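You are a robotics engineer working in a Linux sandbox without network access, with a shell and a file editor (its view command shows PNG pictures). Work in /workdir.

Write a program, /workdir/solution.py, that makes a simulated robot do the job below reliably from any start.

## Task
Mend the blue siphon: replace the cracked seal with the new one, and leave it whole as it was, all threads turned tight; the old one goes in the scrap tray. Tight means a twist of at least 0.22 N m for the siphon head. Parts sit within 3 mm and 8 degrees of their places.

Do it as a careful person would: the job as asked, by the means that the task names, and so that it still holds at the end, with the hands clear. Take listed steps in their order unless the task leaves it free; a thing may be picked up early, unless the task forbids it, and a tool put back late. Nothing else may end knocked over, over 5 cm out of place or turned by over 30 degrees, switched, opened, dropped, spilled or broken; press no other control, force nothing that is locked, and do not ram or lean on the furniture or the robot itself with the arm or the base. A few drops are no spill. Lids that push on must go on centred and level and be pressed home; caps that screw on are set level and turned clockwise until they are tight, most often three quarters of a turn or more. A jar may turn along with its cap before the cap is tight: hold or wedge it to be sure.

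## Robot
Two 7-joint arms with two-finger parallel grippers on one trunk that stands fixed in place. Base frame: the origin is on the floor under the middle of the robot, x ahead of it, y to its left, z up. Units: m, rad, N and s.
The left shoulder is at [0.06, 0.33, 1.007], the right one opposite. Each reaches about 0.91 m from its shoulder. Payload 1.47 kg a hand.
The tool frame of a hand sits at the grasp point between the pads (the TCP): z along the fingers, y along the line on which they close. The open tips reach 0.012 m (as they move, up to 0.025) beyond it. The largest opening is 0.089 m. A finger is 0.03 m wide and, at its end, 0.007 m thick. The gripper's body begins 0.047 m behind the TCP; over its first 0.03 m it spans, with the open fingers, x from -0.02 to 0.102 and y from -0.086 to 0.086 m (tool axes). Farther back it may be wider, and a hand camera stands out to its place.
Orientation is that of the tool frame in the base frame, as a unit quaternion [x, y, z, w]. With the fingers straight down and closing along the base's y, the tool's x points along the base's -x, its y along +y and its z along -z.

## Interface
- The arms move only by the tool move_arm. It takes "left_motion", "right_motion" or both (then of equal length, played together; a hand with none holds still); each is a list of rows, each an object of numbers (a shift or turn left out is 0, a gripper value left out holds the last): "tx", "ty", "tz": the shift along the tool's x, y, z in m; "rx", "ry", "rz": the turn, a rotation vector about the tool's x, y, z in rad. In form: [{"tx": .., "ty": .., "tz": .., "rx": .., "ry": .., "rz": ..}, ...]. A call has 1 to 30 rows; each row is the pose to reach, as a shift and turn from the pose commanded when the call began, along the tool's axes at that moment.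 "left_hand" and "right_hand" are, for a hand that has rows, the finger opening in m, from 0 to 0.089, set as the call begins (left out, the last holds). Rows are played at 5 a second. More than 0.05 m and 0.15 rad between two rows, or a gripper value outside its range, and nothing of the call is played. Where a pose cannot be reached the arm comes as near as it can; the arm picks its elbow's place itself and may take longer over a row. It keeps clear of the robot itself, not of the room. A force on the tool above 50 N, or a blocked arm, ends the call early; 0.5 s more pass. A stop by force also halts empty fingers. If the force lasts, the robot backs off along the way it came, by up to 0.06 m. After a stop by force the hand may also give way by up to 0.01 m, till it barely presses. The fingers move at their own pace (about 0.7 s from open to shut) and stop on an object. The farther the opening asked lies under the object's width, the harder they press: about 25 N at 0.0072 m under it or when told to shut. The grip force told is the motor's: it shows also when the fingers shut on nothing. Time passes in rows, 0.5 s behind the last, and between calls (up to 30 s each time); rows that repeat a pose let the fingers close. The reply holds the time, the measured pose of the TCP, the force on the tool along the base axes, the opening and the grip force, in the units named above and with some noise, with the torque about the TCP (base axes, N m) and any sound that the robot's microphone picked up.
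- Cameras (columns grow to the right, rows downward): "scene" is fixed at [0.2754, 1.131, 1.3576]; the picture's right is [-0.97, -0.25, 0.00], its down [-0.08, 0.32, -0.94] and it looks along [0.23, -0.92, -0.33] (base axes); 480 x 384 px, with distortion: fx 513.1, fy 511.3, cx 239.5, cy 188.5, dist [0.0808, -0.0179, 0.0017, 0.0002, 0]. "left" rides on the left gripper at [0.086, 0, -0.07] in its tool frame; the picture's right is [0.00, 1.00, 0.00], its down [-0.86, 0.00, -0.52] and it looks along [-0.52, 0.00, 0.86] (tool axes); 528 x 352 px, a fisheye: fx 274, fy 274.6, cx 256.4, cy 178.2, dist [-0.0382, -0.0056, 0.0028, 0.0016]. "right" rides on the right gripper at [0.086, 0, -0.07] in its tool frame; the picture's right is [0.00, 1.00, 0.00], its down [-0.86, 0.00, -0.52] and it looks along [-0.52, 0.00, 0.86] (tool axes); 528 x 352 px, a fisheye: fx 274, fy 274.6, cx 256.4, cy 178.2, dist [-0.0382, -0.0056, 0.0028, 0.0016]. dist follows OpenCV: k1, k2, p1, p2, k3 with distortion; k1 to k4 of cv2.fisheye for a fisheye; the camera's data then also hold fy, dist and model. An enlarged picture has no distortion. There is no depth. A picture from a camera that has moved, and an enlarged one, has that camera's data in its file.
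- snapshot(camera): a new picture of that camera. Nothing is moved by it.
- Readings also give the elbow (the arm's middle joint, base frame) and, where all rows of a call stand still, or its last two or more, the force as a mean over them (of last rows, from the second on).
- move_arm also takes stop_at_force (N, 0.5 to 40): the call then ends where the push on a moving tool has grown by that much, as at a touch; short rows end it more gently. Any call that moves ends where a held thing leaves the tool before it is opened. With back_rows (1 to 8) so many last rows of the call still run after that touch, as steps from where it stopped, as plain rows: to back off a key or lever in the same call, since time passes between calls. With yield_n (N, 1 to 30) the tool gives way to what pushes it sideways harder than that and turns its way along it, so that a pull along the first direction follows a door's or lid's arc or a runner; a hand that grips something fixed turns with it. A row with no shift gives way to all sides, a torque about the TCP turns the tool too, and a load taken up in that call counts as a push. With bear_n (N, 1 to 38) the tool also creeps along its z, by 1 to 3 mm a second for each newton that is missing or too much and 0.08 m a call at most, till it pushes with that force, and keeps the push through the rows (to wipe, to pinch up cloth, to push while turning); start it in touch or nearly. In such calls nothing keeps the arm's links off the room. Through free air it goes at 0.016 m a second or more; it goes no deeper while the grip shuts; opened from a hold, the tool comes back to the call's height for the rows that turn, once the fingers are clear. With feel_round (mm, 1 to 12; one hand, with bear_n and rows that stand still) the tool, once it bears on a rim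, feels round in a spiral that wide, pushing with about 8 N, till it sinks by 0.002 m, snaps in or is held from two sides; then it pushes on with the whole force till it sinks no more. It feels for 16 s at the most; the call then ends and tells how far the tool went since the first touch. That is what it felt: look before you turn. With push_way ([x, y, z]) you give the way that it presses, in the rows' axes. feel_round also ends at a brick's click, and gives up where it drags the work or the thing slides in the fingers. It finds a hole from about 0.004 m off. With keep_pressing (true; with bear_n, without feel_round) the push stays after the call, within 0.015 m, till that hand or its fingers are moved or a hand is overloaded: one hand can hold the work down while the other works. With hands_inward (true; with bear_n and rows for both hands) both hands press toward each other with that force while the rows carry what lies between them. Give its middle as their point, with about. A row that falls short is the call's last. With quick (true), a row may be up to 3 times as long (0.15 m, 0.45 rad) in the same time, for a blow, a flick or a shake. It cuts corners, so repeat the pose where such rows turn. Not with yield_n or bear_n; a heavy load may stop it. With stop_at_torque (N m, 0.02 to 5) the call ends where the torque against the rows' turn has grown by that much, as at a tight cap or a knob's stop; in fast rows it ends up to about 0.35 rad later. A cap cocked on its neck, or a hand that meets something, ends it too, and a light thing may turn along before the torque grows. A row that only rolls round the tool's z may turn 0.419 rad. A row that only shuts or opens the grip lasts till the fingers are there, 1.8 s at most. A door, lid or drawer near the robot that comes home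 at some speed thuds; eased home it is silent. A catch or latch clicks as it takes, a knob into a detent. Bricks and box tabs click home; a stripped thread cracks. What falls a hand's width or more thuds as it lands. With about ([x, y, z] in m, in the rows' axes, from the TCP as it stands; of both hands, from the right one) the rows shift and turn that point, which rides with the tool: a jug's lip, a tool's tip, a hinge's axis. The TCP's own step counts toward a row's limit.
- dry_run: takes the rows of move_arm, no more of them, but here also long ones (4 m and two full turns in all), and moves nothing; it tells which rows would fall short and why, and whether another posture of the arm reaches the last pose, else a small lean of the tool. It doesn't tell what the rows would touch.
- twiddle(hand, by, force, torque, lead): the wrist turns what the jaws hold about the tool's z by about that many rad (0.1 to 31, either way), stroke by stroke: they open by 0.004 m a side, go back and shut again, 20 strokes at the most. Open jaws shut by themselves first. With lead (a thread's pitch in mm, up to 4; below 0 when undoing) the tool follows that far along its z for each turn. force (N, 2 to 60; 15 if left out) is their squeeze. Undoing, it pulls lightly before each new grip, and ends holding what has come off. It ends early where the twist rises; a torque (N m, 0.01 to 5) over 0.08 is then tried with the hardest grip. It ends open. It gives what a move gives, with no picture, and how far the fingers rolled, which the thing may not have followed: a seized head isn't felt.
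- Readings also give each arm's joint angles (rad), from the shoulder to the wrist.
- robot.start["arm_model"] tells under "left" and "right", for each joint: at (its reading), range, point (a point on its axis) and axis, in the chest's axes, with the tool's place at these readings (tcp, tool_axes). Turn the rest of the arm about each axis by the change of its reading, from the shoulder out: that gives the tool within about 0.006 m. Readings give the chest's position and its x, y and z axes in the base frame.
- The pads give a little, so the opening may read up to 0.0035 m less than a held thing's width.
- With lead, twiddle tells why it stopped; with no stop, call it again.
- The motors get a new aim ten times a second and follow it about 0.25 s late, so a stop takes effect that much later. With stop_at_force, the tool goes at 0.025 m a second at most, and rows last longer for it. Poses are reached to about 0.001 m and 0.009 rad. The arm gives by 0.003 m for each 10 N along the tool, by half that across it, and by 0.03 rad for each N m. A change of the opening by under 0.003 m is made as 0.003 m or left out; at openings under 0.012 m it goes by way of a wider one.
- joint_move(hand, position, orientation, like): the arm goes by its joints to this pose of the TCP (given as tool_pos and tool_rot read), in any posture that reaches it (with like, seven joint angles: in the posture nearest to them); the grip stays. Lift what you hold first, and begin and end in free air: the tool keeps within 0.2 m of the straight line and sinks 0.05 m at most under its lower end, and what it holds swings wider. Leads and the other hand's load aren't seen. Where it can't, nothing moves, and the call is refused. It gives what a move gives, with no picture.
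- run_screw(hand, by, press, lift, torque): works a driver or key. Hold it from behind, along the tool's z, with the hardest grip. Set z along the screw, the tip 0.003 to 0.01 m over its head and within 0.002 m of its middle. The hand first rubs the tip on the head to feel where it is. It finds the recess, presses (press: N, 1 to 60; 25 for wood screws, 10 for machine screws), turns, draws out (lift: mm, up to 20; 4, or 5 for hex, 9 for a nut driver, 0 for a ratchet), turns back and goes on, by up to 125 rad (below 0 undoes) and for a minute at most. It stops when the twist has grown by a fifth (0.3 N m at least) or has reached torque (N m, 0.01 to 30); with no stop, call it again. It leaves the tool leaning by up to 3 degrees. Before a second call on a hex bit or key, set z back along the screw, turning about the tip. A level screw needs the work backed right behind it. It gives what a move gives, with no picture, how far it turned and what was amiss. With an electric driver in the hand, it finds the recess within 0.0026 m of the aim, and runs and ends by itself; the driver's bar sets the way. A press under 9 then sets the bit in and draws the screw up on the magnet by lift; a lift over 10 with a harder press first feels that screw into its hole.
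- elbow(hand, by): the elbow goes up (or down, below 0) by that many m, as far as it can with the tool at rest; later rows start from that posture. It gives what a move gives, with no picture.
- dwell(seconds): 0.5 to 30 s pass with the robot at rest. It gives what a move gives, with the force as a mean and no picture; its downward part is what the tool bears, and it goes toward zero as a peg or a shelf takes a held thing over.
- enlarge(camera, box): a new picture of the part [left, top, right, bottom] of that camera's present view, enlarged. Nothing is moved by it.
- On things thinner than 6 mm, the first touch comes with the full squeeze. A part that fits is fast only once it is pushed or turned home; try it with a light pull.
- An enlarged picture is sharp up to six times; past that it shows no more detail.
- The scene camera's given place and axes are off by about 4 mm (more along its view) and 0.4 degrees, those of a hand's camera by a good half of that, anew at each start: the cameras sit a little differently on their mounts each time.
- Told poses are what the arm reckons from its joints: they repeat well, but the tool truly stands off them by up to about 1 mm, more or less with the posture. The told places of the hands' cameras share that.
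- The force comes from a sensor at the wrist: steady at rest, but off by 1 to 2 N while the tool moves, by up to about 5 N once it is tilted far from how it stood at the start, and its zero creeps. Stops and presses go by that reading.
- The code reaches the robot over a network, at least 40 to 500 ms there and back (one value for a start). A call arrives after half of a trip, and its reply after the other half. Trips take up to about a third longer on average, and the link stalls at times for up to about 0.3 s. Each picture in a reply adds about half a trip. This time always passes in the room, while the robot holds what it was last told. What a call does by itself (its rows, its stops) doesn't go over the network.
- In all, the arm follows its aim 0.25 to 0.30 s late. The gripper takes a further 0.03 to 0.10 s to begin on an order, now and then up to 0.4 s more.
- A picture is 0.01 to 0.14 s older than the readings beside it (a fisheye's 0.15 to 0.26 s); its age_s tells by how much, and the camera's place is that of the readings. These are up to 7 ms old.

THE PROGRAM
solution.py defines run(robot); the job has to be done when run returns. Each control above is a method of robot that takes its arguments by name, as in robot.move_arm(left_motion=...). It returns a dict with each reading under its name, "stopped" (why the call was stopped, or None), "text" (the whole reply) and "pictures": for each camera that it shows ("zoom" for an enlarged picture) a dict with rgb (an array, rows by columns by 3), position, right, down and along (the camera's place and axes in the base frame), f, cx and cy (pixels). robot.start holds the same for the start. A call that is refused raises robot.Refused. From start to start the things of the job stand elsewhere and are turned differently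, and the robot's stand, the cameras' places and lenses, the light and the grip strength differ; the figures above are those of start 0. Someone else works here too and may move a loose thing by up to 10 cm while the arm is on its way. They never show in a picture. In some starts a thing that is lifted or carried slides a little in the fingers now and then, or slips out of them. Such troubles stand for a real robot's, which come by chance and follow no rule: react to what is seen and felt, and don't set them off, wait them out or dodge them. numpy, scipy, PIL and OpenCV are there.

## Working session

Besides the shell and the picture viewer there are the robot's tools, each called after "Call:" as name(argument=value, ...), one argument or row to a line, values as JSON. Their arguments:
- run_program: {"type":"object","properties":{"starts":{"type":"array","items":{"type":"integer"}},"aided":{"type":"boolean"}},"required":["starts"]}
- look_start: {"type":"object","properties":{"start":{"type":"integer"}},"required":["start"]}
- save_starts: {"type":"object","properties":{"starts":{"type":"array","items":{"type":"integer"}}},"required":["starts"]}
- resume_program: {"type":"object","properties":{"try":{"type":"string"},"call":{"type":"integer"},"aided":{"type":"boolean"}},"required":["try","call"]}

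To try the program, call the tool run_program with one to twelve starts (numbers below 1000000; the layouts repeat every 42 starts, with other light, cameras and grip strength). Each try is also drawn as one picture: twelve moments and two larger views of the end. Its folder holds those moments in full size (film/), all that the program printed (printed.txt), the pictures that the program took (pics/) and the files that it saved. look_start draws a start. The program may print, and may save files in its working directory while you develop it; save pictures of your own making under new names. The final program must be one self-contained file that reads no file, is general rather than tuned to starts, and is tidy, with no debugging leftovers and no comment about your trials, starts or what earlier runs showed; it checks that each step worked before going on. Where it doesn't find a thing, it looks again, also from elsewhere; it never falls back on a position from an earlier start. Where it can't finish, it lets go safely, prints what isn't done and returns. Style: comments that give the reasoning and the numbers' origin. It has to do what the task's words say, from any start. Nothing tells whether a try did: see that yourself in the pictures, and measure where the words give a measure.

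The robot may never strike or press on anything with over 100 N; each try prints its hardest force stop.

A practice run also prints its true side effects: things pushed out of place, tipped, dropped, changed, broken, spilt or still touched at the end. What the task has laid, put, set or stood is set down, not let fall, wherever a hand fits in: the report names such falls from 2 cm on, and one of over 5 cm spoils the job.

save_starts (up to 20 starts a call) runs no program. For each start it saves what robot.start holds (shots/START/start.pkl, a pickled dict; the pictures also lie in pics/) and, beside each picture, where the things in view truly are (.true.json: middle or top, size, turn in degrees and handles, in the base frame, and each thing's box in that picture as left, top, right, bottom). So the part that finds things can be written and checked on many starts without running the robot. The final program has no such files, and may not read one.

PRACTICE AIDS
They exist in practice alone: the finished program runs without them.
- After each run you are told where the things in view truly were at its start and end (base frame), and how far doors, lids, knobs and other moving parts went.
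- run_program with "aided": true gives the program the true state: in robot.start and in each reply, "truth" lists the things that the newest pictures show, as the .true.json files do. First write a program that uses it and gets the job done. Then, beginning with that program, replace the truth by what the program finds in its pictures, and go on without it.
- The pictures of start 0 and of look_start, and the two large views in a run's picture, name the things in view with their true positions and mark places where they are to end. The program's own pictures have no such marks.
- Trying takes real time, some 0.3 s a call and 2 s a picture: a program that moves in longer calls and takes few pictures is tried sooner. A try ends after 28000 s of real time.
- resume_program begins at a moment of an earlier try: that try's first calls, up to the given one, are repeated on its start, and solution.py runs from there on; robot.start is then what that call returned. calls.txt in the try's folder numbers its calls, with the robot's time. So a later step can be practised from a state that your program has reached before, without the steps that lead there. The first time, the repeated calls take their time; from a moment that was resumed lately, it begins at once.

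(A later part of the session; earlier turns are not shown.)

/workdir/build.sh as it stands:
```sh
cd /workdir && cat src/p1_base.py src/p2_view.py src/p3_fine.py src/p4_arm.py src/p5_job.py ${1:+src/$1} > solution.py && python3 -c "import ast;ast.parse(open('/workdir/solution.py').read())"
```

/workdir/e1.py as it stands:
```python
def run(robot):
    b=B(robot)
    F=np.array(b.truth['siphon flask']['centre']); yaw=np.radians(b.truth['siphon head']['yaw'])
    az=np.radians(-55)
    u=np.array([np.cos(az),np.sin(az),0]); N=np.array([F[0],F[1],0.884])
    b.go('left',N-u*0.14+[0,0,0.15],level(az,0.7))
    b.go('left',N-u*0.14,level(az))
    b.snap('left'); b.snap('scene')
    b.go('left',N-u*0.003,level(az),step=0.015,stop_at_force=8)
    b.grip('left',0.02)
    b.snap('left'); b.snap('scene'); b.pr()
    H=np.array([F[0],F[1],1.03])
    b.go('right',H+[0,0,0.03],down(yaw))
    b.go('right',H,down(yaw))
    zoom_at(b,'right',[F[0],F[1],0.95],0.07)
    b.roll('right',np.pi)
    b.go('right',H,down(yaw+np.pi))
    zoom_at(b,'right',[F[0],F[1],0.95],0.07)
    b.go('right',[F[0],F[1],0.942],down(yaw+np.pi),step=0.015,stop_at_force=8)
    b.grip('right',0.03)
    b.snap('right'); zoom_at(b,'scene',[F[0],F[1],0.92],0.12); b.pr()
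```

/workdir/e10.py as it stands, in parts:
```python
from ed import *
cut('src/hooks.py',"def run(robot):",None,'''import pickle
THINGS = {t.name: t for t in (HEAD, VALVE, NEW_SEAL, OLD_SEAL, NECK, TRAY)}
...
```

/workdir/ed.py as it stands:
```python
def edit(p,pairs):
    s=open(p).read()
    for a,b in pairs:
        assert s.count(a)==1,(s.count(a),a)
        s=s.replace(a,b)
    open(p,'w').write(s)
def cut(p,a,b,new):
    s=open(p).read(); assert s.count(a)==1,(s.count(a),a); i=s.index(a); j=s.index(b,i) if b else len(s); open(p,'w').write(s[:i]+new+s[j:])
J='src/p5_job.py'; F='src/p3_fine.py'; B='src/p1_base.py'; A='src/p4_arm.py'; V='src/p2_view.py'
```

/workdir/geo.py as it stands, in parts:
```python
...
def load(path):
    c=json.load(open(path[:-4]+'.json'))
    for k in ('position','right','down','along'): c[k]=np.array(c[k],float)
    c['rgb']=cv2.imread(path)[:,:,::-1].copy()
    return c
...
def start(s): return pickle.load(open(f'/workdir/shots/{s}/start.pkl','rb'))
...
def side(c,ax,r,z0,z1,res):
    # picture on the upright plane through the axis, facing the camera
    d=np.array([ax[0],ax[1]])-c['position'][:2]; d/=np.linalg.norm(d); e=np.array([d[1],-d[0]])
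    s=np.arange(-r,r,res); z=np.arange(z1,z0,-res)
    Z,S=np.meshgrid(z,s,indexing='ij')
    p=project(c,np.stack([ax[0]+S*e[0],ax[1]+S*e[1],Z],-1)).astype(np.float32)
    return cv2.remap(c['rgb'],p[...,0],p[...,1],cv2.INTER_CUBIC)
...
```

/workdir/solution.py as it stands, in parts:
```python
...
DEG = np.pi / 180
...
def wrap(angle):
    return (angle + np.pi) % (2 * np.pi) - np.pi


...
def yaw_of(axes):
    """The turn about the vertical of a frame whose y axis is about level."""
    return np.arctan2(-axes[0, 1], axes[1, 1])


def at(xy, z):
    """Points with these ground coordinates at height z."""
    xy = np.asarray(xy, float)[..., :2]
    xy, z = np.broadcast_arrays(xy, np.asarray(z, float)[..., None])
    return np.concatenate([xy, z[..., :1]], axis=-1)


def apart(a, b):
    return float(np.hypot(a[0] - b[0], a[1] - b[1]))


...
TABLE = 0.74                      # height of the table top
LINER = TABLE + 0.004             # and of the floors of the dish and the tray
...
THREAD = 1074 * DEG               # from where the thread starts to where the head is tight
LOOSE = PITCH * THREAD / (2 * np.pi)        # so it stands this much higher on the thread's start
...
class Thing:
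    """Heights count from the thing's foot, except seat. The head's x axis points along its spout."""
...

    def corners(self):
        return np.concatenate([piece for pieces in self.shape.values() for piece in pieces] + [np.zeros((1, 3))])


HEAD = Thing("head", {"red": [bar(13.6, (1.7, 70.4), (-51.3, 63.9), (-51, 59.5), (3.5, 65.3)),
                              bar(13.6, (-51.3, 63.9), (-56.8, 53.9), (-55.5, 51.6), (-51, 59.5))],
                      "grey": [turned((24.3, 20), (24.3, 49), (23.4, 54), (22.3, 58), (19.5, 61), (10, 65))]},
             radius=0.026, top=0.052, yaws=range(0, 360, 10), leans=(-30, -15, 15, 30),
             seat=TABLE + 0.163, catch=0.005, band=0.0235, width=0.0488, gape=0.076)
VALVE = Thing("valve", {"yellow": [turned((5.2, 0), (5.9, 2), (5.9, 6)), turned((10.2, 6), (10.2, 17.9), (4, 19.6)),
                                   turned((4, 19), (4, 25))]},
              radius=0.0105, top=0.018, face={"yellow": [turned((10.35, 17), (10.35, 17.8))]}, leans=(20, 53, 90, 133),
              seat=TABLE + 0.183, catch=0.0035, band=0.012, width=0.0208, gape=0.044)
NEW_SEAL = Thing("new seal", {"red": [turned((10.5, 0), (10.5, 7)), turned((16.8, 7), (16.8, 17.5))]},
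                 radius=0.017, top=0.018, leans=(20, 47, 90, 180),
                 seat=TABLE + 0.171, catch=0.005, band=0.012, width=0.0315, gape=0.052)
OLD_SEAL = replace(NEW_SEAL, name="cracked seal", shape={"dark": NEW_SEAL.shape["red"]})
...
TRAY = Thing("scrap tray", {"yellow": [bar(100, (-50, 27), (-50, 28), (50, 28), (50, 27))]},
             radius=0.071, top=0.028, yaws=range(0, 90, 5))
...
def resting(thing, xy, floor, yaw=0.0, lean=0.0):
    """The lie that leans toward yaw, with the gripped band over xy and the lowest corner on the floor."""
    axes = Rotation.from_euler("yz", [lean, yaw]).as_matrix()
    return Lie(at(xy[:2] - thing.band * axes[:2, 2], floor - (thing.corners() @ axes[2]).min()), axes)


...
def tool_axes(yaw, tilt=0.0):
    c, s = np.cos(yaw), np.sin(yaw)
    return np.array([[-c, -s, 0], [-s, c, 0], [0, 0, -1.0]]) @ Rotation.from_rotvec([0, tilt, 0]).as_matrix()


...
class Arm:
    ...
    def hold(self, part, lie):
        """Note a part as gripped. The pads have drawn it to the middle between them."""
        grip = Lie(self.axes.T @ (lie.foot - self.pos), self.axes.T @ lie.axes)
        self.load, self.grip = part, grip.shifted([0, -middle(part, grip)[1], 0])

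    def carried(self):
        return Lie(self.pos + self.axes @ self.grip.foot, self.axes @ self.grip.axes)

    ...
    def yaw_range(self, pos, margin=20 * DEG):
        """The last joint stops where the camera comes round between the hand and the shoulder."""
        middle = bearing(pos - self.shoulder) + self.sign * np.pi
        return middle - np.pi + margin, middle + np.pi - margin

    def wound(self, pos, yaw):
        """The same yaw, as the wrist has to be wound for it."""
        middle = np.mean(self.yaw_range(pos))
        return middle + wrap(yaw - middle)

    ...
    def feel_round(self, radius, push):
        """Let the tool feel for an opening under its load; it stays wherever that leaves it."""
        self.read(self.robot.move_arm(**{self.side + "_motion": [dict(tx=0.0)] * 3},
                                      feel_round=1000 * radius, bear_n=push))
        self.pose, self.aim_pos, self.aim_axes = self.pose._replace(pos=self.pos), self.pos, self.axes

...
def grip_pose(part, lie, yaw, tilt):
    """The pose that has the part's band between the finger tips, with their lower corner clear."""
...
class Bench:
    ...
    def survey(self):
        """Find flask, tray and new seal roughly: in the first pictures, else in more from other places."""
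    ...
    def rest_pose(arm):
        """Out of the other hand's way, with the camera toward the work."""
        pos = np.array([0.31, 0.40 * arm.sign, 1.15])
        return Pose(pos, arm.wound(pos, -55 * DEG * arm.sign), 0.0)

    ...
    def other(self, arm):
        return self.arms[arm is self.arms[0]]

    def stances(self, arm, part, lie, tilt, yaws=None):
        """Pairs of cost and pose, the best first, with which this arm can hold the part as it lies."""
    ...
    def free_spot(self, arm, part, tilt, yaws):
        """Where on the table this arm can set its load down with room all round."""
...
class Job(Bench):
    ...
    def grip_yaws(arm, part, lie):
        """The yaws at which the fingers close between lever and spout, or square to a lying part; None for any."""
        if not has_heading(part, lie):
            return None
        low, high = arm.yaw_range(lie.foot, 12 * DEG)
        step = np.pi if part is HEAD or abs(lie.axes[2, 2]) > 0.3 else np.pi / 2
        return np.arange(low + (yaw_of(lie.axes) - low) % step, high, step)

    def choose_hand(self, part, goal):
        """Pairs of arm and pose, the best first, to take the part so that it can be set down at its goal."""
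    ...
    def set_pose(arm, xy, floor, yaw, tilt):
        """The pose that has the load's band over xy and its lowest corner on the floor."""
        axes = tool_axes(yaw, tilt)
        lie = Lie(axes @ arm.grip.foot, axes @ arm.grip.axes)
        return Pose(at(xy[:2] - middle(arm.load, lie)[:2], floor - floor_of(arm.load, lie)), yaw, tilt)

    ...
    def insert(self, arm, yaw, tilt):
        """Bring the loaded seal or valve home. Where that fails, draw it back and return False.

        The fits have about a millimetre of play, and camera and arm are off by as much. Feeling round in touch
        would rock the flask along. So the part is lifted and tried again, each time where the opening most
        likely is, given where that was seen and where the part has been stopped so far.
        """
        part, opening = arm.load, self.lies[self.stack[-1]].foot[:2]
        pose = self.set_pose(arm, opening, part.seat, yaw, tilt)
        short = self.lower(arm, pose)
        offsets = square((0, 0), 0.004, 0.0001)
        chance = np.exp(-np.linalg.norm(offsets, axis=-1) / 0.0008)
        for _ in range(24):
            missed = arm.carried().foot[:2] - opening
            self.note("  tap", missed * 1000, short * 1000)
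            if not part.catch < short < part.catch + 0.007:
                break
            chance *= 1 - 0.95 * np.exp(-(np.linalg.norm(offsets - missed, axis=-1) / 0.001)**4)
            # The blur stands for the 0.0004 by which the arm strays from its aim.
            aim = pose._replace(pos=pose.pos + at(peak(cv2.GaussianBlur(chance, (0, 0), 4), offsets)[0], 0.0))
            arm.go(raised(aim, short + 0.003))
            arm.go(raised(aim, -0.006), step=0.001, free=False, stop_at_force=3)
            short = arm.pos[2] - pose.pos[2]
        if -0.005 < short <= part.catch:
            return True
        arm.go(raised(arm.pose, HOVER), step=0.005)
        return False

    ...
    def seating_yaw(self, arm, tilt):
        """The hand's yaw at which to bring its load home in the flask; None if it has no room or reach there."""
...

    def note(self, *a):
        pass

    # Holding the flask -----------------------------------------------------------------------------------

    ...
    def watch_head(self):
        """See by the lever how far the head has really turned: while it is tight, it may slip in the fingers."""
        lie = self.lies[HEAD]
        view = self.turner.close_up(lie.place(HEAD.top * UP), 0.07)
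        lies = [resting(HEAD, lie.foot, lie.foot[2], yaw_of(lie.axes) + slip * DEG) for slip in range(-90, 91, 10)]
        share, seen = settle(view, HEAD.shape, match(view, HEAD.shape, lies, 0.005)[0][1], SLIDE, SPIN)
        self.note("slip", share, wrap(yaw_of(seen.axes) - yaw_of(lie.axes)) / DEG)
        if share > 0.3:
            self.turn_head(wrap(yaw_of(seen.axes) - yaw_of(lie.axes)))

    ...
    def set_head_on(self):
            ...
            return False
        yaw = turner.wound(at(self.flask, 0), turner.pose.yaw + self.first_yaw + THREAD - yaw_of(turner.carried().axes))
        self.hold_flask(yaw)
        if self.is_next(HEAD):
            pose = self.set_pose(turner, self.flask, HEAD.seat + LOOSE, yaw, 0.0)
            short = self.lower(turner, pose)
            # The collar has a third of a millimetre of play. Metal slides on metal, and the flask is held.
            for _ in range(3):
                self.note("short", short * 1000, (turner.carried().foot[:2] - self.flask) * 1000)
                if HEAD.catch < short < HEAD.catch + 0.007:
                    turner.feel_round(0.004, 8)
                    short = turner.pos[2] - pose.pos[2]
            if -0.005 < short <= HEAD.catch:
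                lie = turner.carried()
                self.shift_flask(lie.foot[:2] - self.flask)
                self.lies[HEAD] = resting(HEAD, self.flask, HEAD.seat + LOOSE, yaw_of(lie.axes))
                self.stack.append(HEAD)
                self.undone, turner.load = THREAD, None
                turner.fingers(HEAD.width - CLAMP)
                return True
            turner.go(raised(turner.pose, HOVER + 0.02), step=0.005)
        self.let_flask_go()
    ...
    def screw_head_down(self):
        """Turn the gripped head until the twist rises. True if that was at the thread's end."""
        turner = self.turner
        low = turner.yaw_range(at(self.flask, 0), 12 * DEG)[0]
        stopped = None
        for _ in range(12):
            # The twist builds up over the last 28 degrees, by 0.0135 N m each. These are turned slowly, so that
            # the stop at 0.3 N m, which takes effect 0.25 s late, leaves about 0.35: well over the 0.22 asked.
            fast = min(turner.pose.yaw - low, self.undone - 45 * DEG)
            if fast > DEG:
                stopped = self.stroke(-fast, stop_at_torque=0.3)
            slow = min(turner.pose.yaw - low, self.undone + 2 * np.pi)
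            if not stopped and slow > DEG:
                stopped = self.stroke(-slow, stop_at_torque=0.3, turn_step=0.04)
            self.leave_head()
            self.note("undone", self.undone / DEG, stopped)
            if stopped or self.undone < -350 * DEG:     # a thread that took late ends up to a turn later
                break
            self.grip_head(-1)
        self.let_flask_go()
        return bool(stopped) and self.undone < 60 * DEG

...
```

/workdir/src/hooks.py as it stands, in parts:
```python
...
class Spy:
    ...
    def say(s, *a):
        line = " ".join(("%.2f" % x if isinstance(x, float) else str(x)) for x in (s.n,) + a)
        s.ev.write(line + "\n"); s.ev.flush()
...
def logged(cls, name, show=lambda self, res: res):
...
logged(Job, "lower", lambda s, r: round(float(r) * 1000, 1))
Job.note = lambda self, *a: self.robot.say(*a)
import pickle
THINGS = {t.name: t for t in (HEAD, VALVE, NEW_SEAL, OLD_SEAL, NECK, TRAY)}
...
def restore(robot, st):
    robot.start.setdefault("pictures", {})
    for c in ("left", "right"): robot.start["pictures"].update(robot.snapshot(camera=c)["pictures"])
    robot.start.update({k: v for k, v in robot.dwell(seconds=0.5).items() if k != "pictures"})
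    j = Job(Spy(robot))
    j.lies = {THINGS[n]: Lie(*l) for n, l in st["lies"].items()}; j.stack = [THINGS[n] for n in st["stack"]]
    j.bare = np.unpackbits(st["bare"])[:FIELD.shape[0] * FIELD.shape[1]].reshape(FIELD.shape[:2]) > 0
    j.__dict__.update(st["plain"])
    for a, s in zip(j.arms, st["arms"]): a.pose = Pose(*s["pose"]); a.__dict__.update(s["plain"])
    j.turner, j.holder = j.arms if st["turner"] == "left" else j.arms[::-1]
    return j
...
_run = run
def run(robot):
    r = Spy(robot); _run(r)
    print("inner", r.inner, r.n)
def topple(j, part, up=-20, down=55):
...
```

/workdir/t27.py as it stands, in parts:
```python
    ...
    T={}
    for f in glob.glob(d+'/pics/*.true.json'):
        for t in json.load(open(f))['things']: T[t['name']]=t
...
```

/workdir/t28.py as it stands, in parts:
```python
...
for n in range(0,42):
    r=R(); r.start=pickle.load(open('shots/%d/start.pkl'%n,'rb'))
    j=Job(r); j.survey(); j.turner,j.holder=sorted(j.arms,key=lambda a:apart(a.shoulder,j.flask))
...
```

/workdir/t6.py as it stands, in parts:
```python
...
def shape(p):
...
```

View /workdir/my/spots_b.png

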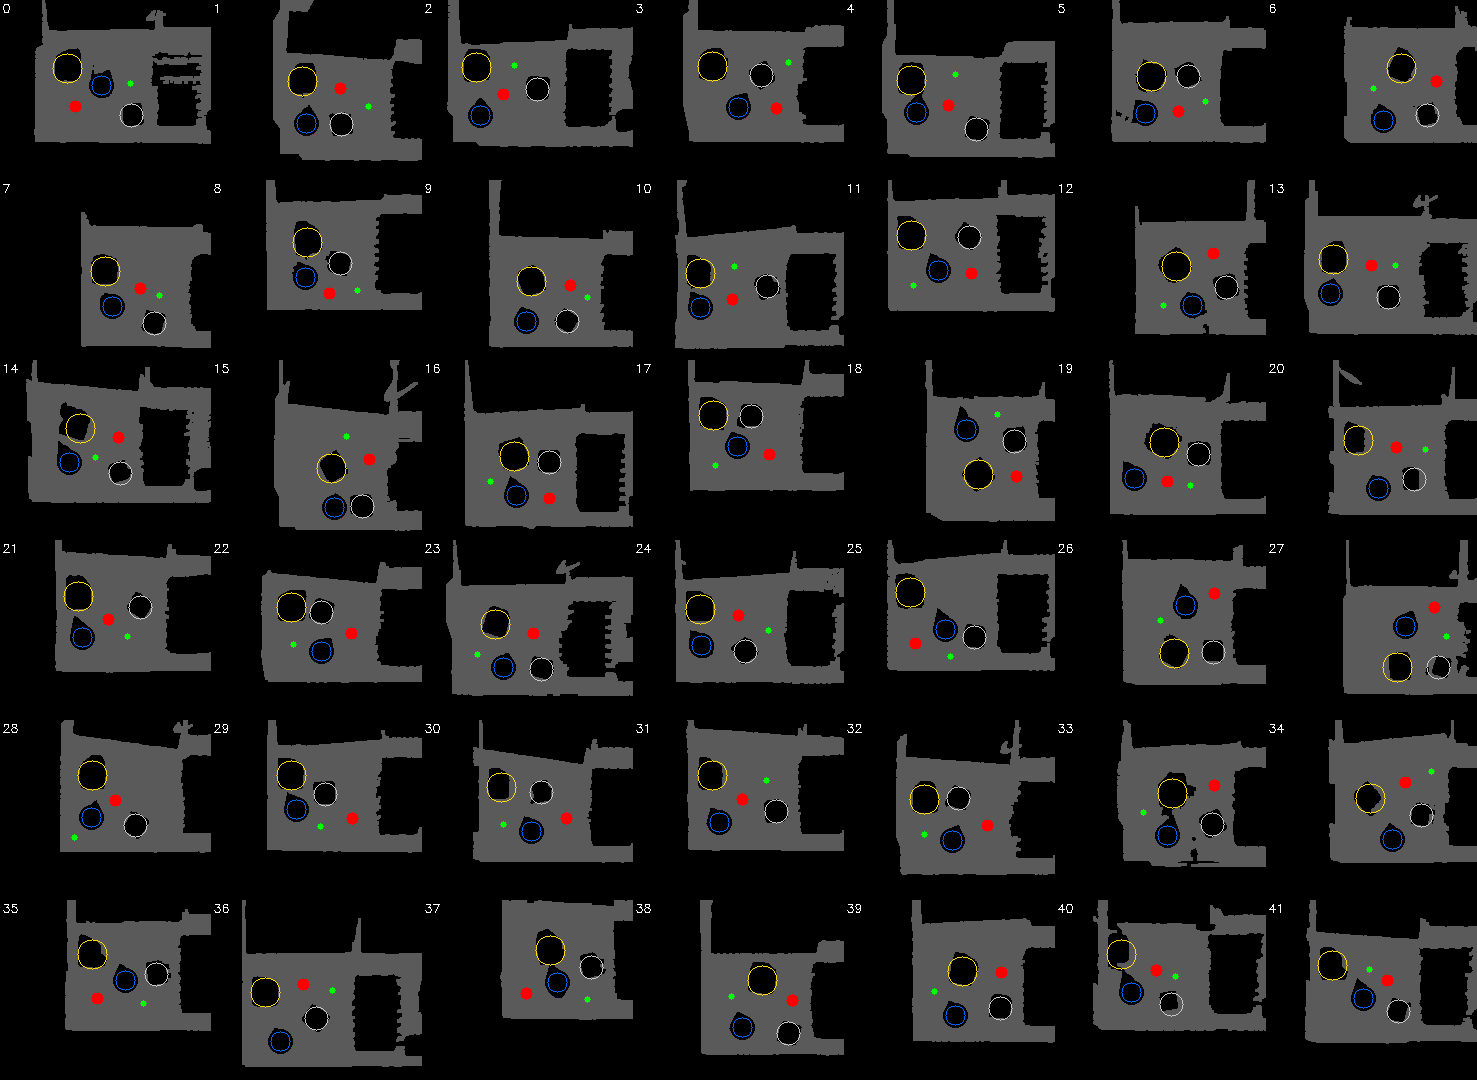

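```bash
cd /workdir; cat > t29.py <<'E'
# static plan on all saved starts
import pickle,glob,json,sys,numpy as np,cv2
from solution import *
class R: pass
def put(arm,pose): arm.pose=pose; arm.pos=pose.pos; arm.axes=tool_axes(pose.yaw,pose.tilt)
bad=0
for d in sorted(glob.glob('shots/*'),key=lambda d:int(d[6:]))[:int(sys.argv[1])]:
    r=R(); r.start=pickle.load(open(d+'/start.pkl','rb')); T={}
    for f in glob.glob(d+'/pics/*.true.json'):
        for t in json.load(open(f))['things']: T[t['name']]=t
    j=Job(r); j.survey(); j.turner,j.holder=sorted(j.arms,key=lambda a:apart(a.shoulder,j.flask)); out=[d[6:]]
    j.first_yaw=T['siphon head']['yaw']*DEG; t=j.turner
    put(j.holder,j.rest_pose(j.holder))
    j.lies[HEAD]=resting(HEAD,j.flask,HEAD.seat+LOOSE,j.first_yaw+THREAD+45*DEG)
    put(t,grip_pose(HEAD,j.lies[HEAD],j.grip_yaws(t,HEAD,j.lies[HEAD])[-1],0.)); t.hold(HEAD,j.lies.pop(HEAD)); j.stack.pop()
    xy,yaw=j.free_spot(t,HEAD,0.0,lambda p:None); put(t,j.set_pose(t,xy,TABLE,yaw,0.)); j.lies[HEAD]=resting(HEAD,xy,TABLE,yaw_of(t.carried().axes)); t.load=None
    def pick(part,goal):
        arm,pose=j.choose_hand(part,goal)[0]; cost=j.stances(arm,part,j.lies[part],pose.tilt,[pose.yaw])[0][0]
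        put(j.other(arm),j.rest_pose(j.other(arm))); put(arm,pose); arm.hold(part,j.lies.pop(part))
        if part in j.stack: j.stack.remove(part)
        out.append('%s %s t%d c%.1f'%(part.name[:3],arm.side[0],round(pose.tilt/DEG),cost)); return arm,pose.tilt
    arm,tilt=pick(VALVE,'table'); v,yaw=j.free_spot(arm,VALVE,tilt,lambda p:None); put(arm,j.set_pose(arm,v,TABLE,yaw,tilt)); j.lies[VALVE]=resting(VALVE,v,TABLE); arm.load=None
    arm,tilt=pick(OLD_SEAL,'tray'); j.lies[OLD_SEAL]=resting(OLD_SEAL,j.lies[TRAY].foot,LINER); arm.load=None
    arm,tilt=pick(NEW_SEAL,'flask'); yaw=j.seating_yaw(arm,tilt); seat=resting(NEW_SEAL,j.flask,NEW_SEAL.seat)
    c=j.stances(arm,NEW_SEAL,seat,tilt,[yaw])[0][0]; c0=j.stances(arm,NEW_SEAL,seat,tilt)[0][0]
    put(arm,j.set_pose(arm,j.flask,NEW_SEAL.seat,yaw,tilt)); out.append('rel %d c%.1f/%.1f'%(round((yaw_of(arm.carried().axes)-j.first_yaw)/DEG)%30,c,c0))
    j.lies[NEW_SEAL]=seat; j.stack.append(NEW_SEAL); arm.load=None
    arm,tilt=pick(VALVE,'flask'); j.lies[VALVE]=resting(VALVE,j.flask,VALVE.seat); j.stack.append(VALVE); arm.load=None
    lie=j.lies[HEAD]; turn=j.first_yaw+THREAD-yaw_of(lie.axes); low,high=t.yaw_range(at(j.flask,0),12*DEG)
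    yaws=[yaw+np.array([0,-15,15])*DEG for yaw in j.grip_yaws(t,HEAD,lie)]
    st=[(cost+3*abs(np.sin(p.yaw-yaw_of(lie.axes))),p) for cost,p in j.stances(t,HEAD,lie,0.,np.concatenate(yaws)) if low+15*DEG<t.wound(at(j.flask,0),p.yaw+turn)<high-5*DEG]
    out.append('head n%d c%.1f'%(len(st),min([s[0] for s in st]+[99])))
    print(' | '.join(out),flush=True)
E
timeout 570 python3 t29.py 42
```

```text
0 | val l t0 c0.0 | cra l t0 c0.0 | new l t0 c0.0 | rel 15 c0.0/0.0 | val l t0 c1.1 | head n3 c0.5
1 | val l t0 c0.0 | cra l t0 c0.0 | new l t0 c0.2 | rel 15 c0.0/0.0 | val l t0 c0.3 | head n6 c0.2
2 | val l t0 c0.0 | cra l t0 c0.0 | new l t0 c0.0 | rel 15 c0.0/0.0 | val l t0 c0.0 | head n3 c0.0
3 | val l t0 c0.0 | cra l t0 c0.0 | new r t0 c0.0 | rel 15 c0.0/0.0 | val r t0 c0.7 | head n6 c0.2
4 | val l t0 c0.0 | cra l t0 c0.0 | new l t0 c0.0 | rel 15 c0.0/0.0 | val l t0 c0.0 | head n6 c0.1
5 | val l t0 c0.0 | cra l t0 c0.0 | new r t0 c0.0 | rel 15 c0.1/0.0 | val r t0 c0.0 | head n3 c0.5
6 | val r t0 c0.0 | cra r t0 c0.0 | new r t0 c0.0 | rel 15 c0.0/0.0 | val r t0 c0.3 | head n6 c0.2
7 | val r t0 c0.0 | cra r t0 c0.0 | new r t0 c0.0 | rel 15 c0.0/0.0 | val r t0 c0.0 | head n4 c0.1
8 | val l t0 c0.0 | cra l t-4 c0.0 | new l t0 c0.9 | rel 15 c0.0/0.0 | val l t0 c0.2 | head n6 c0.0
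9 | val l t0 c0.0 | cra l t0 c0.0 | new l t0 c0.0 | rel 15 c0.0/0.0 | val l t0 c1.5 | head n6 c0.2
10 | val l t0 c0.0 | cra l t0 c0.0 | new l t0 c0.0 | rel 15 c0.0/0.0 | val l t0 c0.0 | head n3 c0.0
11 | val l t0 c0.0 | cra l t0 c0.0 | new r t-4 c0.1 | rel 15 c0.0/0.0 | val r t0 c0.6 | head n3 c0.5
12 | val r t0 c0.0 | cra r t0 c0.0 | new r t0 c0.1 | rel 15 c0.0/0.0 | val r t0 c0.1 | head n5 c0.1
13 | val l t0 c0.0 | cra l t0 c0.0 | new l t0 c0.0 | rel 15 c0.0/0.0 | val l t0 c1.0 | head n6 c0.0
14 | val l t0 c0.0 | cra l t0 c0.0 | new l t0 c0.0 | rel 15 c0.0/0.0 | val l t0 c1.0 | head n3 c0.6
15 | val r t0 c0.0 | cra r t0 c0.0 | new r t0 c0.7 | rel 15 c0.0/0.0 | val r t0 c0.0 | head n5 c0.0
16 | val l t0 c0.0 | cra l t0 c0.0 | new l t0 c0.0 | rel 15 c0.0/0.0 | val l t0 c0.1 | head n3 c0.4
17 | val l t0 c0.0 | cra l t-4 c0.0 | new r t8 c0.4 | rel 15 c0.0/0.0 | val r t0 c0.2 | head n5 c0.5
18 | val r t-4 c0.2 | cra r t-4 c0.0 | new r t-4 c0.1 | rel 15 c0.1/0.0 | val r t-4 c0.0 | head n6 c0.1
19 | val l t0 c0.0 | cra l t0 c0.0 | new l t4 c0.0 | rel 15 c0.0/0.0 | val l t0 c0.0 | head n3 c0.1
20 | val r t0 c0.0 | cra r t0 c0.0 | new r t0 c0.1 | rel 15 c0.0/0.0 | val r t0 c0.1 | head n4 c0.1
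21 | val l t0 c0.0 | cra l t0 c0.0 | new r t0 c0.0 | rel 15 c0.1/0.1 | val r t0 c0.0 | head n3 c0.5
22 | val r t0 c0.0 | cra l t0 c0.0 | new l t0 c0.4 | rel 15 c0.0/0.0 | val l t0 c0.2 | head n6 c0.3
23 | val l t0 c0.0 | cra l t0 c0.0 | new l t0 c0.0 | rel 15 c0.0/0.0 | val l t0 c0.1 | head n6 c0.2
24 | val l t0 c0.0 | cra l t0 c0.0 | new l t0 c0.0 | rel 15 c0.0/0.0 | val l t0 c0.0 | head n6 c0.0
25 | val l t0 c0.0 | cra l t4 c0.0 | new l t0 c0.3 | rel 15 c0.0/0.0 | val l t0 c0.6 | head n3 c0.3
26 | val r t4 c0.3 | cra r t-4 c0.0 | new r t-4 c0.0 | rel 15 c0.0/0.0 | val r t-4 c0.0 | head n5 c0.3
27 | val r t0 c0.0 | cra r t0 c0.0 | new r t0 c0.0 | rel 15 c0.0/0.0 | val r t0 c0.7 | head n6 c0.3
28 | val l t0 c0.0 | cra l t8 c0.0 | new l t0 c0.0 | rel 15 c0.0/0.0 | val l t0 c2.4 | head n6 c1.3
29 | val l t0 c0.0 | cra l t-4 c0.0 | new l t0 c0.7 | rel 15 c0.0/0.0 | val l t0 c0.1 | head n6 c0.0
30 | val r t0 c0.0 | cra l t0 c0.0 | new r t0 c0.1 | rel 15 c0.0/0.0 | val r t0 c0.1 | head n4 c0.3
31 | val l t0 c0.0 | cra l t-4 c0.0 | new l t4 c0.3 | rel 15 c0.0/0.0 | val l t0 c0.2 | head n5 c0.3
32 | val r t0 c0.0 | cra l t0 c0.0 | new l t0 c0.0 | rel 15 c0.1/0.0 | val r t0 c0.0 | head n6 c0.3
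33 | val r t0 c0.0 | cra r t0 c0.0 | new r t0 c0.0 | rel 15 c0.0/0.0 | val r t0 c0.1 | head n4 c0.0
34 | val r t0 c0.0 | cra r t0 c0.0 | new r t0 c0.0 | rel 15 c0.0/0.0 | val r t0 c0.0 | head n6 c0.1
35 | val r t0 c0.0 | cra l t-12 c0.0 | new r t0 c0.0 | rel 15 c0.0/0.0 | val r t0 c0.0 | head n3 c0.6
36 | val l t0 c0.0 | cra l t0 c0.0 | new l t0 c0.0 | rel 15 c0.0/0.0 | val l t0 c0.0 | head n3 c0.0
37 | val r t0 c0.0 | cra r t8 c0.0 | new r t0 c0.1 | rel 15 c0.0/0.0 | val r t0 c0.0 | head n5 c0.1
38 | val r t0 c0.0 | cra r t0 c0.0 | new r t0 c0.0 | rel 15 c0.0/0.0 | val r t0 c0.1 | head n3 c0.3
39 | val r t0 c0.0 | cra r t0 c0.0 | new r t0 c0.1 | rel 15 c0.0/0.0 | val r t0 c1.6 | head n6 c0.0
40 | val l t0 c0.0 | cra l t0 c0.0 | new l t0 c0.0 | rel 15 c0.0/0.0 | val l t0 c0.0 | head n3 c0.4
41 | val l t0 c0.0 | cra l t0 c0.0 | new l t0 c0.1 | rel 15 c0.0/0.0 | val l t4 c0.2 | head n3 c0.2
```

```bash
cd /workdir; python3 - <<'E'
from ed import *
edit(B,[('''    def corners(self):
        return np.concatenate([piece for pieces in self.shape.values() for piece in pieces] + [np.zeros((1, 3))])
''','''    def corners(self):
        return np.concatenate([piece for pieces in self.shape.values() for piece in pieces] + [np.zeros((1, 3))])

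    # What it means when the thing stops so far short of its seat. It may have slid down in the fingers by 0.005.
    def is_home(self, short):
        return -0.005 < short <= self.catch

    def is_on_edge(self, short):
        return self.catch < short < self.catch + 0.007
''')])
edit(J,[('''            self.note("  tap", missed * 1000, short * 1000)
            if not part.catch < short < part.catch + 0.007:
''','''            if not part.is_on_edge(short):
'''),
('''        if -0.005 < short <= part.catch:
''','''        if part.is_home(short):
'''),
('''    def note(self, *a):
        pass

''',''),
('''        self.note("slip", share, wrap(yaw_of(seen.axes) - yaw_of(lie.axes)) / DEG)
''',''),
('''                self.note("short", short * 1000, (turner.carried().foot[:2] - self.flask) * 1000)
                if HEAD.catch < short < HEAD.catch + 0.007:
                    turner.feel_round(0.004, 8)
                    short = turner.pos[2] - pose.pos[2]
            if -0.005 < short <= HEAD.catch:
''','''                if not HEAD.is_on_edge(short):
                    break
                turner.feel_round(0.004, 8)
                short = turner.pos[2] - pose.pos[2]
            if HEAD.is_home(short):
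'''),
('''            self.note("undone", self.undone / DEG, stopped)
''','')])
edit('src/hooks.py',[('''Job.note = lambda self, *a: self.robot.say(*a)
''','''_edge = Thing.is_on_edge
SPY = []
def is_on_edge(self, short):
    SPY[0].say("  tap", round(float(short) * 1000, 1)); return _edge(self, short)
Thing.is_on_edge = is_on_edge
logged(Job, "leave_head", lambda s, r: round(s.undone / DEG))
logged(Job, "seating_yaw", lambda s, r: r and round(r / DEG))
'''),('''    r = Spy(robot); _run(r)
    print("inner", r.inner, r.n)''','''    r = Spy(robot); SPY.append(r); _run(r)
    T = r.truth
    if "new seal" in T: print("rel", (T["new seal"]["yaw"] - T["siphon flask"]["yaw"]) % 30, r.n)'''),
('''    j = Job(Spy(robot))
''','''    j = Job(Spy(robot)); SPY.append(j.robot)
''')])
E
sh build.sh; cp solution.py old/solution_clean_v3.py; grep -n "note(" solution.py; sh build.sh hooks.py; python3 -c "import solution"
```

```text
(no output)
```

Call:
run_program(
  starts=[89,90,91,92,93,94,95,96,97,98,99,100],
  aided=true,
)

```text
start 89: the program ran to its end; ended at 614 s after 334 calls; force stops 0; side effects: none; picture: runs/060_start89/film.png
truly, at the start (base frame, m): siphon flask middle [0.515, 0.063, 0.829], turned -113.0 degrees; new seal middle [0.661, -0.113, 0.753], turned -63.0 degrees; siphon head middle [0.515, 0.063, 0.938], turned -113.0 degrees; scrap top [0.658, 0.035, 0.744], turned 66.0 degrees
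truly, at the end (base frame, m): siphon flask middle [0.515, 0.063, 0.829], turned -114.0 degrees; new seal middle [0.514, 0.063, 0.92], turned -38.0 degrees; brass valve middle [0.513, 0.063, 0.936], turned -165.0 degrees; siphon head middle [0.514, 0.063, 0.938], turned -109.0 degrees; cracked seal middle [0.659, 0.034, 0.753], turned -117.0 degrees; scrap top [0.658, 0.035, 0.744], turned 66.0 degrees; grate bar middle [0.484, -0.33, 0.757], turned 0.0 degrees; firebrick middle [0.478, -0.483, 0.751], turned 0.0 degrees
The siphon is mended.
rel 16.0 334

start 90: the program ran to its end; ended at 593 s after 323 calls; force stops 0; side effects: none; picture: runs/060_start90/film.png
truly, at the start (base frame, m): siphon flask middle [0.479, -0.048, 0.829], turned -84.0 degrees; new seal middle [0.498, -0.223, 0.753], turned -77.0 degrees; siphon head middle [0.479, -0.048, 0.938], turned -84.0 degrees; scrap top [0.685, -0.124, 0.744], turned -20.0 degrees
truly, at the end (base frame, m): siphon flask middle [0.479, -0.046, 0.829], turned -83.0 degrees; new seal middle [0.48, -0.045, 0.92], turned -73.0 degrees; brass valve middle [0.48, -0.045, 0.936], turned 167.0 degrees; siphon head middle [0.48, -0.046, 0.938], turned -83.0 degrees; cracked seal middle [0.686, -0.123, 0.753], turned -78.0 degrees; scrap top [0.685, -0.124, 0.744], turned -20.0 degrees; grate bar middle [0.484, -0.43, 0.757], turned 0.0 degrees; grate bar middle [0.52, -0.43, 0.757], turned 0.0 degrees
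The siphon is mended.
rel 10.0 323

start 91: the program ran to its end; ended at 657 s after 370 calls; force stops 0; side effects: none; picture: runs/060_start91/film.png
truly, at the start (base frame, m): siphon flask middle [0.454, -0.025, 0.829], turned -114.0 degrees; new seal middle [0.389, -0.193, 0.753], turned -105.0 degrees; siphon head middle [0.453, -0.026, 0.938], turned -114.0 degrees; scrap top [0.59, 0.005, 0.744], turned -90.0 degrees; scrap tray middle [0.59, 0.005, 0.754], turned -90.0 degrees; spares dish middle [0.389, -0.193, 0.746], turned -105.0 degrees
truly, at the end (base frame, m): siphon flask middle [0.453, -0.024, 0.829], turned -117.0 degrees; new seal middle [0.454, -0.024, 0.92], turned -100.0 degrees; brass valve middle [0.454, -0.024, 0.936], turned -83.0 degrees; siphon head middle [0.453, -0.025, 0.938], turned -114.0 degrees; cracked seal middle [0.59, 0.005, 0.753], turned -111.0 degrees; scrap top [0.59, 0.005, 0.744], turned -90.0 degrees; grate bar middle [0.384, -0.43, 0.757], turned 0.0 degrees; grate bar middle [0.42, -0.43, 0.757], turned 0.0 degrees; grate bar middle [0.456, -0.43, 0.757], turned 0.0 degrees; grate bar middle [0.492, -0.43, 0.757], turned 0.0 degrees; firebrick middle [0.378, -0.583, 0.751], turned 0.0 degrees; grate bar middle [0.528, -0.43, 0.757], turned 0.0 degrees
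The siphon is mended.
rel 17.0 370

start 92: the program ran to its end; ended at 608 s after 332 calls; force stops 0; side effects: none; picture: runs/060_start92/film.png
truly, at the start (base frame, m): siphon flask middle [0.562, 0.044, 0.829], turned -99.0 degrees; new seal middle [0.625, -0.095, 0.753], turned -107.0 degrees; siphon head middle [0.562, 0.043, 0.938], turned -99.0 degrees; scrap top [0.716, 0.032, 0.744], turned -80.0 degrees
truly, at the end (base frame, m): siphon flask middle [0.564, 0.043, 0.829], turned -99.0 degrees; new seal middle [0.564, 0.044, 0.92], turned -111.0 degrees; brass valve middle [0.565, 0.044, 0.936], turned -88.0 degrees; siphon head middle [0.564, 0.043, 0.938], turned -96.0 degrees; cracked seal middle [0.717, 0.032, 0.753], turned 176.0 degrees; scrap top [0.716, 0.032, 0.744], turned -80.0 degrees
The siphon is mended.
rel 18.0 332

start 93: the program ran to its end; ended at 603 s after 340 calls; force stops 0; side effects: none; picture: runs/060_start93/film.png
truly, at the start (base frame, m): siphon flask middle [0.396, 0.012, 0.829], turned -113.0 degrees; new seal middle [0.399, -0.162, 0.753], turned -123.0 degrees; siphon head middle [0.396, 0.012, 0.938], turned -113.0 degrees; scrap top [0.554, -0.023, 0.744], turned -67.0 degrees; spares dish middle [0.399, -0.162, 0.746], turned -123.0 degrees
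truly, at the end (base frame, m): siphon flask middle [0.397, 0.011, 0.829], turned -114.0 degrees; new seal middle [0.397, 0.011, 0.92], turned -130.0 degrees; brass valve middle [0.397, 0.01, 0.936], turned -166.0 degrees; siphon head middle [0.397, 0.011, 0.938], turned -112.0 degrees; cracked seal middle [0.554, -0.024, 0.753], turned -113.0 degrees; scrap top [0.554, -0.023, 0.744], turned -67.0 degrees; grate bar middle [0.384, -0.38, 0.757], turned 0.0 degrees; grate bar middle [0.42, -0.38, 0.757], turned 0.0 degrees; grate bar middle [0.456, -0.38, 0.757], turned 0.0 degrees; firebrick middle [0.378, -0.533, 0.751], turned 0.0 degrees; grate bar middle [0.492, -0.38, 0.757], turned 0.0 degrees; grate bar middle [0.528, -0.38, 0.757], turned 0.0 degrees
The siphon is mended.
rel 14.0 340

start 94: the program ran to its end; ended at 625 s after 314 calls; force stops 0; side effects: none; picture: runs/060_start94/film.png
truly, at the start (base frame, m): siphon flask middle [0.447, 0.154, 0.829], turned -60.0 degrees; new seal middle [0.533, -0.114, 0.753], turned -68.0 degrees; siphon head middle [0.447, 0.154, 0.938], turned -60.0 degrees; scrap top [0.59, 0.155, 0.744], turned -90.0 degrees; spares dish middle [0.533, -0.114, 0.746], turned -68.0 degrees; grate bar middle [0.456, -0.28, 0.757], turned 0.0 degrees; grate bar middle [0.492, -0.28, 0.757], turned 0.0 degrees; grate bar middle [0.42, -0.28, 0.757], turned 0.0 degrees; grate bar middle [0.528, -0.28, 0.757], turned 0.0 degrees; grate bar middle [0.384, -0.28, 0.757], turned 0.0 degrees; scrap tray middle [0.59, 0.155, 0.754], turned -90.0 degrees; grate bar middle [0.564, -0.28, 0.757], turned 0.0 degrees; bar rest middle [0.51, -0.28, 0.746], turned -90.0 degrees; grate bar middle [0.6, -0.28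, 0.757], turned 0.0 degrees
truly, at the end (base frame, m): siphon flask middle [0.446, 0.154, 0.829], turned -57.0 degrees; new seal middle [0.447, 0.154, 0.92], turned -76.0 degrees; brass valve middle [0.447, 0.153, 0.936], turned -57.0 degrees; siphon head middle [0.446, 0.154, 0.938], turned -52.0 degrees; cracked seal middle [0.591, 0.156, 0.753], turned -66.0 degrees; scrap top [0.59, 0.155, 0.744], turned -90.0 degrees; firebrick middle [0.378, -0.433, 0.751], turned 0.0 degrees; grate bar middle [0.384, -0.28, 0.757], turned 0.0 degrees; firebrick middle [0.378, -0.519, 0.751], turned 0.0 degrees; grate bar middle [0.42, -0.28, 0.757], turned 0.0 degrees; grate bar middle [0.456, -0.28, 0.757], turned 0.0 degrees; grate bar middle [0.492, -0.28, 0.757], turned 0.0 degrees
The siphon is mended.
rel 11.0 314

start 95: the program ran to its end; ended at 735 s after 358 calls; force stops 1, the hardest at 50 N; side effects: none; picture: runs/060_start95/film.png
truly, at the start (base frame, m): siphon flask middle [0.597, 0.042, 0.829], turned -58.0 degrees; new seal middle [0.734, -0.078, 0.753], turned -121.0 degrees; siphon head middle [0.597, 0.042, 0.938], turned -58.0 degrees; scrap top [0.74, 0.155, 0.744], turned -90.0 degrees; grate bar middle [0.534, -0.28, 0.757], turned 0.0 degrees; grate bar middle [0.57, -0.28, 0.757], turned 0.0 degrees
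truly, at the end (base frame, m): siphon flask middle [0.595, 0.044, 0.829], turned -60.0 degrees; new seal middle [0.594, 0.045, 0.92], turned -69.0 degrees; brass valve middle [0.594, 0.045, 0.936], turned 0.0 degrees; siphon head middle [0.595, 0.044, 0.938], turned -55.0 degrees; cracked seal middle [0.741, 0.157, 0.753], turned -59.0 degrees; scrap top [0.74, 0.155, 0.744], turned -90.0 degrees
The siphon is mended.
rel 21.0 358

start 96: the program ran to its end; ended at 604 s after 315 calls; force stops 0; side effects: none; picture: runs/060_start96/film.png
truly, at the start (base frame, m): siphon flask middle [0.456, -0.127, 0.829], turned -110.0 degrees; new seal middle [0.53, -0.264, 0.753], turned -75.0 degrees; siphon head middle [0.456, -0.128, 0.938], turned -110.0 degrees; scrap top [0.615, -0.06, 0.744], turned 36.0 degrees; grate bar middle [0.434, -0.43, 0.757], turned 0.0 degrees; grate bar middle [0.47, -0.43, 0.757], turned 0.0 degrees; grate bar middle [0.506, -0.43, 0.757], turned 0.0 degrees; spares dish middle [0.53, -0.264, 0.746], turned -75.0 degrees
truly, at the end (base frame, m): siphon flask middle [0.456, -0.128, 0.829], turned -108.0 degrees; new seal middle [0.456, -0.129, 0.92], turned -67.0 degrees; brass valve middle [0.457, -0.129, 0.936], turned -48.0 degrees; siphon head middle [0.456, -0.129, 0.938], turned -111.0 degrees; cracked seal middle [0.615, -0.06, 0.753], turned -109.0 degrees; scrap top [0.615, -0.06, 0.744], turned 36.0 degrees; grate bar middle [0.434, -0.43, 0.757], turned 0.0 degrees; grate bar middle [0.47, -0.43, 0.757], turned 0.0 degrees; grate bar middle [0.506, -0.43, 0.757], turned 0.0 degrees
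The siphon is mended.
rel 11.0 315

start 97: the program ran to its end; ended at 651 s after 350 calls; force stops 0; side effects: none; picture: runs/060_start97/film.png
truly, at the start (base frame, m): siphon flask middle [0.501, 0.158, 0.829], turned -84.0 degrees; new seal middle [0.49, -0.067, 0.753], turned -88.0 degrees; siphon head middle [0.501, 0.157, 0.938], turned -84.0 degrees; scrap top [0.64, 0.155, 0.744], turned -90.0 degrees
truly, at the end (base frame, m): siphon flask middle [0.5, 0.157, 0.829], turned -84.0 degrees; new seal middle [0.5, 0.157, 0.92], turned -100.0 degrees; brass valve middle [0.5, 0.157, 0.936], turned 102.0 degrees; siphon head middle [0.5, 0.157, 0.938], turned -82.0 degrees; cracked seal middle [0.64, 0.154, 0.753], turned -80.0 degrees; scrap top [0.64, 0.155, 0.744], turned -90.0 degrees; firebrick middle [0.428, -0.433, 0.751], turned 0.0 degrees; grate bar middle [0.434, -0.28, 0.757], turned 0.0 degrees; firebrick middle [0.428, -0.519, 0.751], turned 0.0 degrees; grate bar middle [0.47, -0.28, 0.757], turned 0.0 degrees
The siphon is mended.
rel 14.0 350

start 98: the program ran to its end; ended at 747 s after 333 calls; force stops 1, the hardest at 50 N; side effects: none; picture: runs/060_start98/film.png
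truly, at the start (base frame, m): siphon flask middle [0.55, 0.139, 0.829], turned -70.0 degrees; new seal middle [0.509, -0.058, 0.753], turned -72.0 degrees; siphon head middle [0.55, 0.139, 0.938], turned -70.0 degrees; scrap top [0.686, 0.103, 0.744], turned -106.0 degrees; grate bar middle [0.484, -0.23, 0.757], turned 0.0 degrees; spares dish middle [0.509, -0.058, 0.746], turned -72.0 degrees; grate bar middle [0.52, -0.23, 0.757], turned 0.0 degrees; grate bar middle [0.556, -0.23, 0.757], turned 0.0 degrees; grate bar middle [0.592, -0.23, 0.757], turned 0.0 degrees
truly, at the end (base frame, m): siphon flask middle [0.551, 0.138, 0.829], turned -83.0 degrees; new seal middle [0.552, 0.137, 0.92], turned -101.0 degrees; brass valve middle [0.553, 0.137, 0.936], turned 108.0 degrees; siphon head middle [0.551, 0.137, 0.938], turned -90.0 degrees; cracked seal middle [0.687, 0.102, 0.753], turned -48.0 degrees; scrap top [0.686, 0.103, 0.744], turned -106.0 degrees; firebrick middle [0.478, -0.383, 0.751], turned 0.0 degrees; firebrick middle [0.478, -0.469, 0.751], turned 0.0 degrees
The siphon is mended.
rel 12.0 333

start 99: the program ran to its end; ended at 740 s after 386 calls; force stops 0; side effects: none; picture: runs/060_start99/film.png
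truly, at the start (base frame, m): siphon flask middle [0.382, -0.073, 0.829], turned -93.0 degrees; new seal middle [0.377, -0.184, 0.753], turned -86.0 degrees; siphon head middle [0.382, -0.073, 0.938], turned -93.0 degrees; scrap top [0.532, -0.065, 0.744], turned 28.0 degrees; spares dish middle [0.377, -0.184, 0.746], turned -86.0 degrees; grate bar middle [0.384, -0.38, 0.757], turned 0.0 degrees; scrap tray middle [0.532, -0.065, 0.754], turned 28.0 degrees; grate bar middle [0.42, -0.38, 0.757], turned 0.0 degrees
truly, at the end (base frame, m): siphon flask middle [0.38, -0.073, 0.829], turned -95.0 degrees; new seal middle [0.38, -0.074, 0.92], turned -76.0 degrees; brass valve middle [0.38, -0.074, 0.936], turned 87.0 degrees; siphon head middle [0.38, -0.074, 0.938], turned -103.0 degrees; cracked seal middle [0.531, -0.065, 0.753], turned -89.0 degrees; scrap top [0.532, -0.065, 0.744], turned 28.0 degrees; grate bar middle [0.384, -0.38, 0.757], turned 0.0 degrees; grate bar middle [0.42, -0.38, 0.757], turned 0.0 degrees; grate bar middle [0.456, -0.38, 0.757], turned 0.0 degrees; firebrick middle [0.378, -0.533, 0.751], turned 0.0 degrees; grate bar middle [0.492, -0.38, 0.757], turned 0.0 degrees; grate bar middle [0.528, -0.38, 0.757], turned 0.0 degrees
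The siphon is mended.
rel 19.0 386

start 100: the program ran to its end; ended at 648 s after 348 calls; force stops 0; side effects: none; picture: runs/060_start100/film.png
truly, at the start (base frame, m): siphon flask middle [0.42, 0.042, 0.829], turned -61.0 degrees; new seal middle [0.553, -0.085, 0.753], turned -91.0 degrees; siphon head middle [0.42, 0.042, 0.938], turned -61.0 degrees; scrap top [0.575, 0.052, 0.744], turned -72.0 degrees
truly, at the end (base frame, m): siphon flask middle [0.419, 0.043, 0.829], turned -60.0 degrees; new seal middle [0.419, 0.043, 0.92], turned -109.0 degrees; brass valve middle [0.418, 0.043, 0.936], turned 120.0 degrees; siphon head middle [0.419, 0.042, 0.938], turned -69.0 degrees; cracked seal middle [0.575, 0.051, 0.753], turned -65.0 degrees; scrap top [0.575, 0.052, 0.744], turned -72.0 degrees; firebrick middle [0.378, -0.433, 0.751], turned 0.0 degrees; grate bar middle [0.384, -0.28, 0.757], turned 0.0 degrees; firebrick middle [0.378, -0.519, 0.751], turned 0.0 degrees; grate bar middle [0.42, -0.28, 0.757], turned 0.0 degrees; grate bar middle [0.456, -0.28, 0.757], turned 0.0 degrees; grate bar middle [0.492, -0.28, 0.757], turned 0.0 degrees
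The siphon is mended.
rel 11.0 348
```

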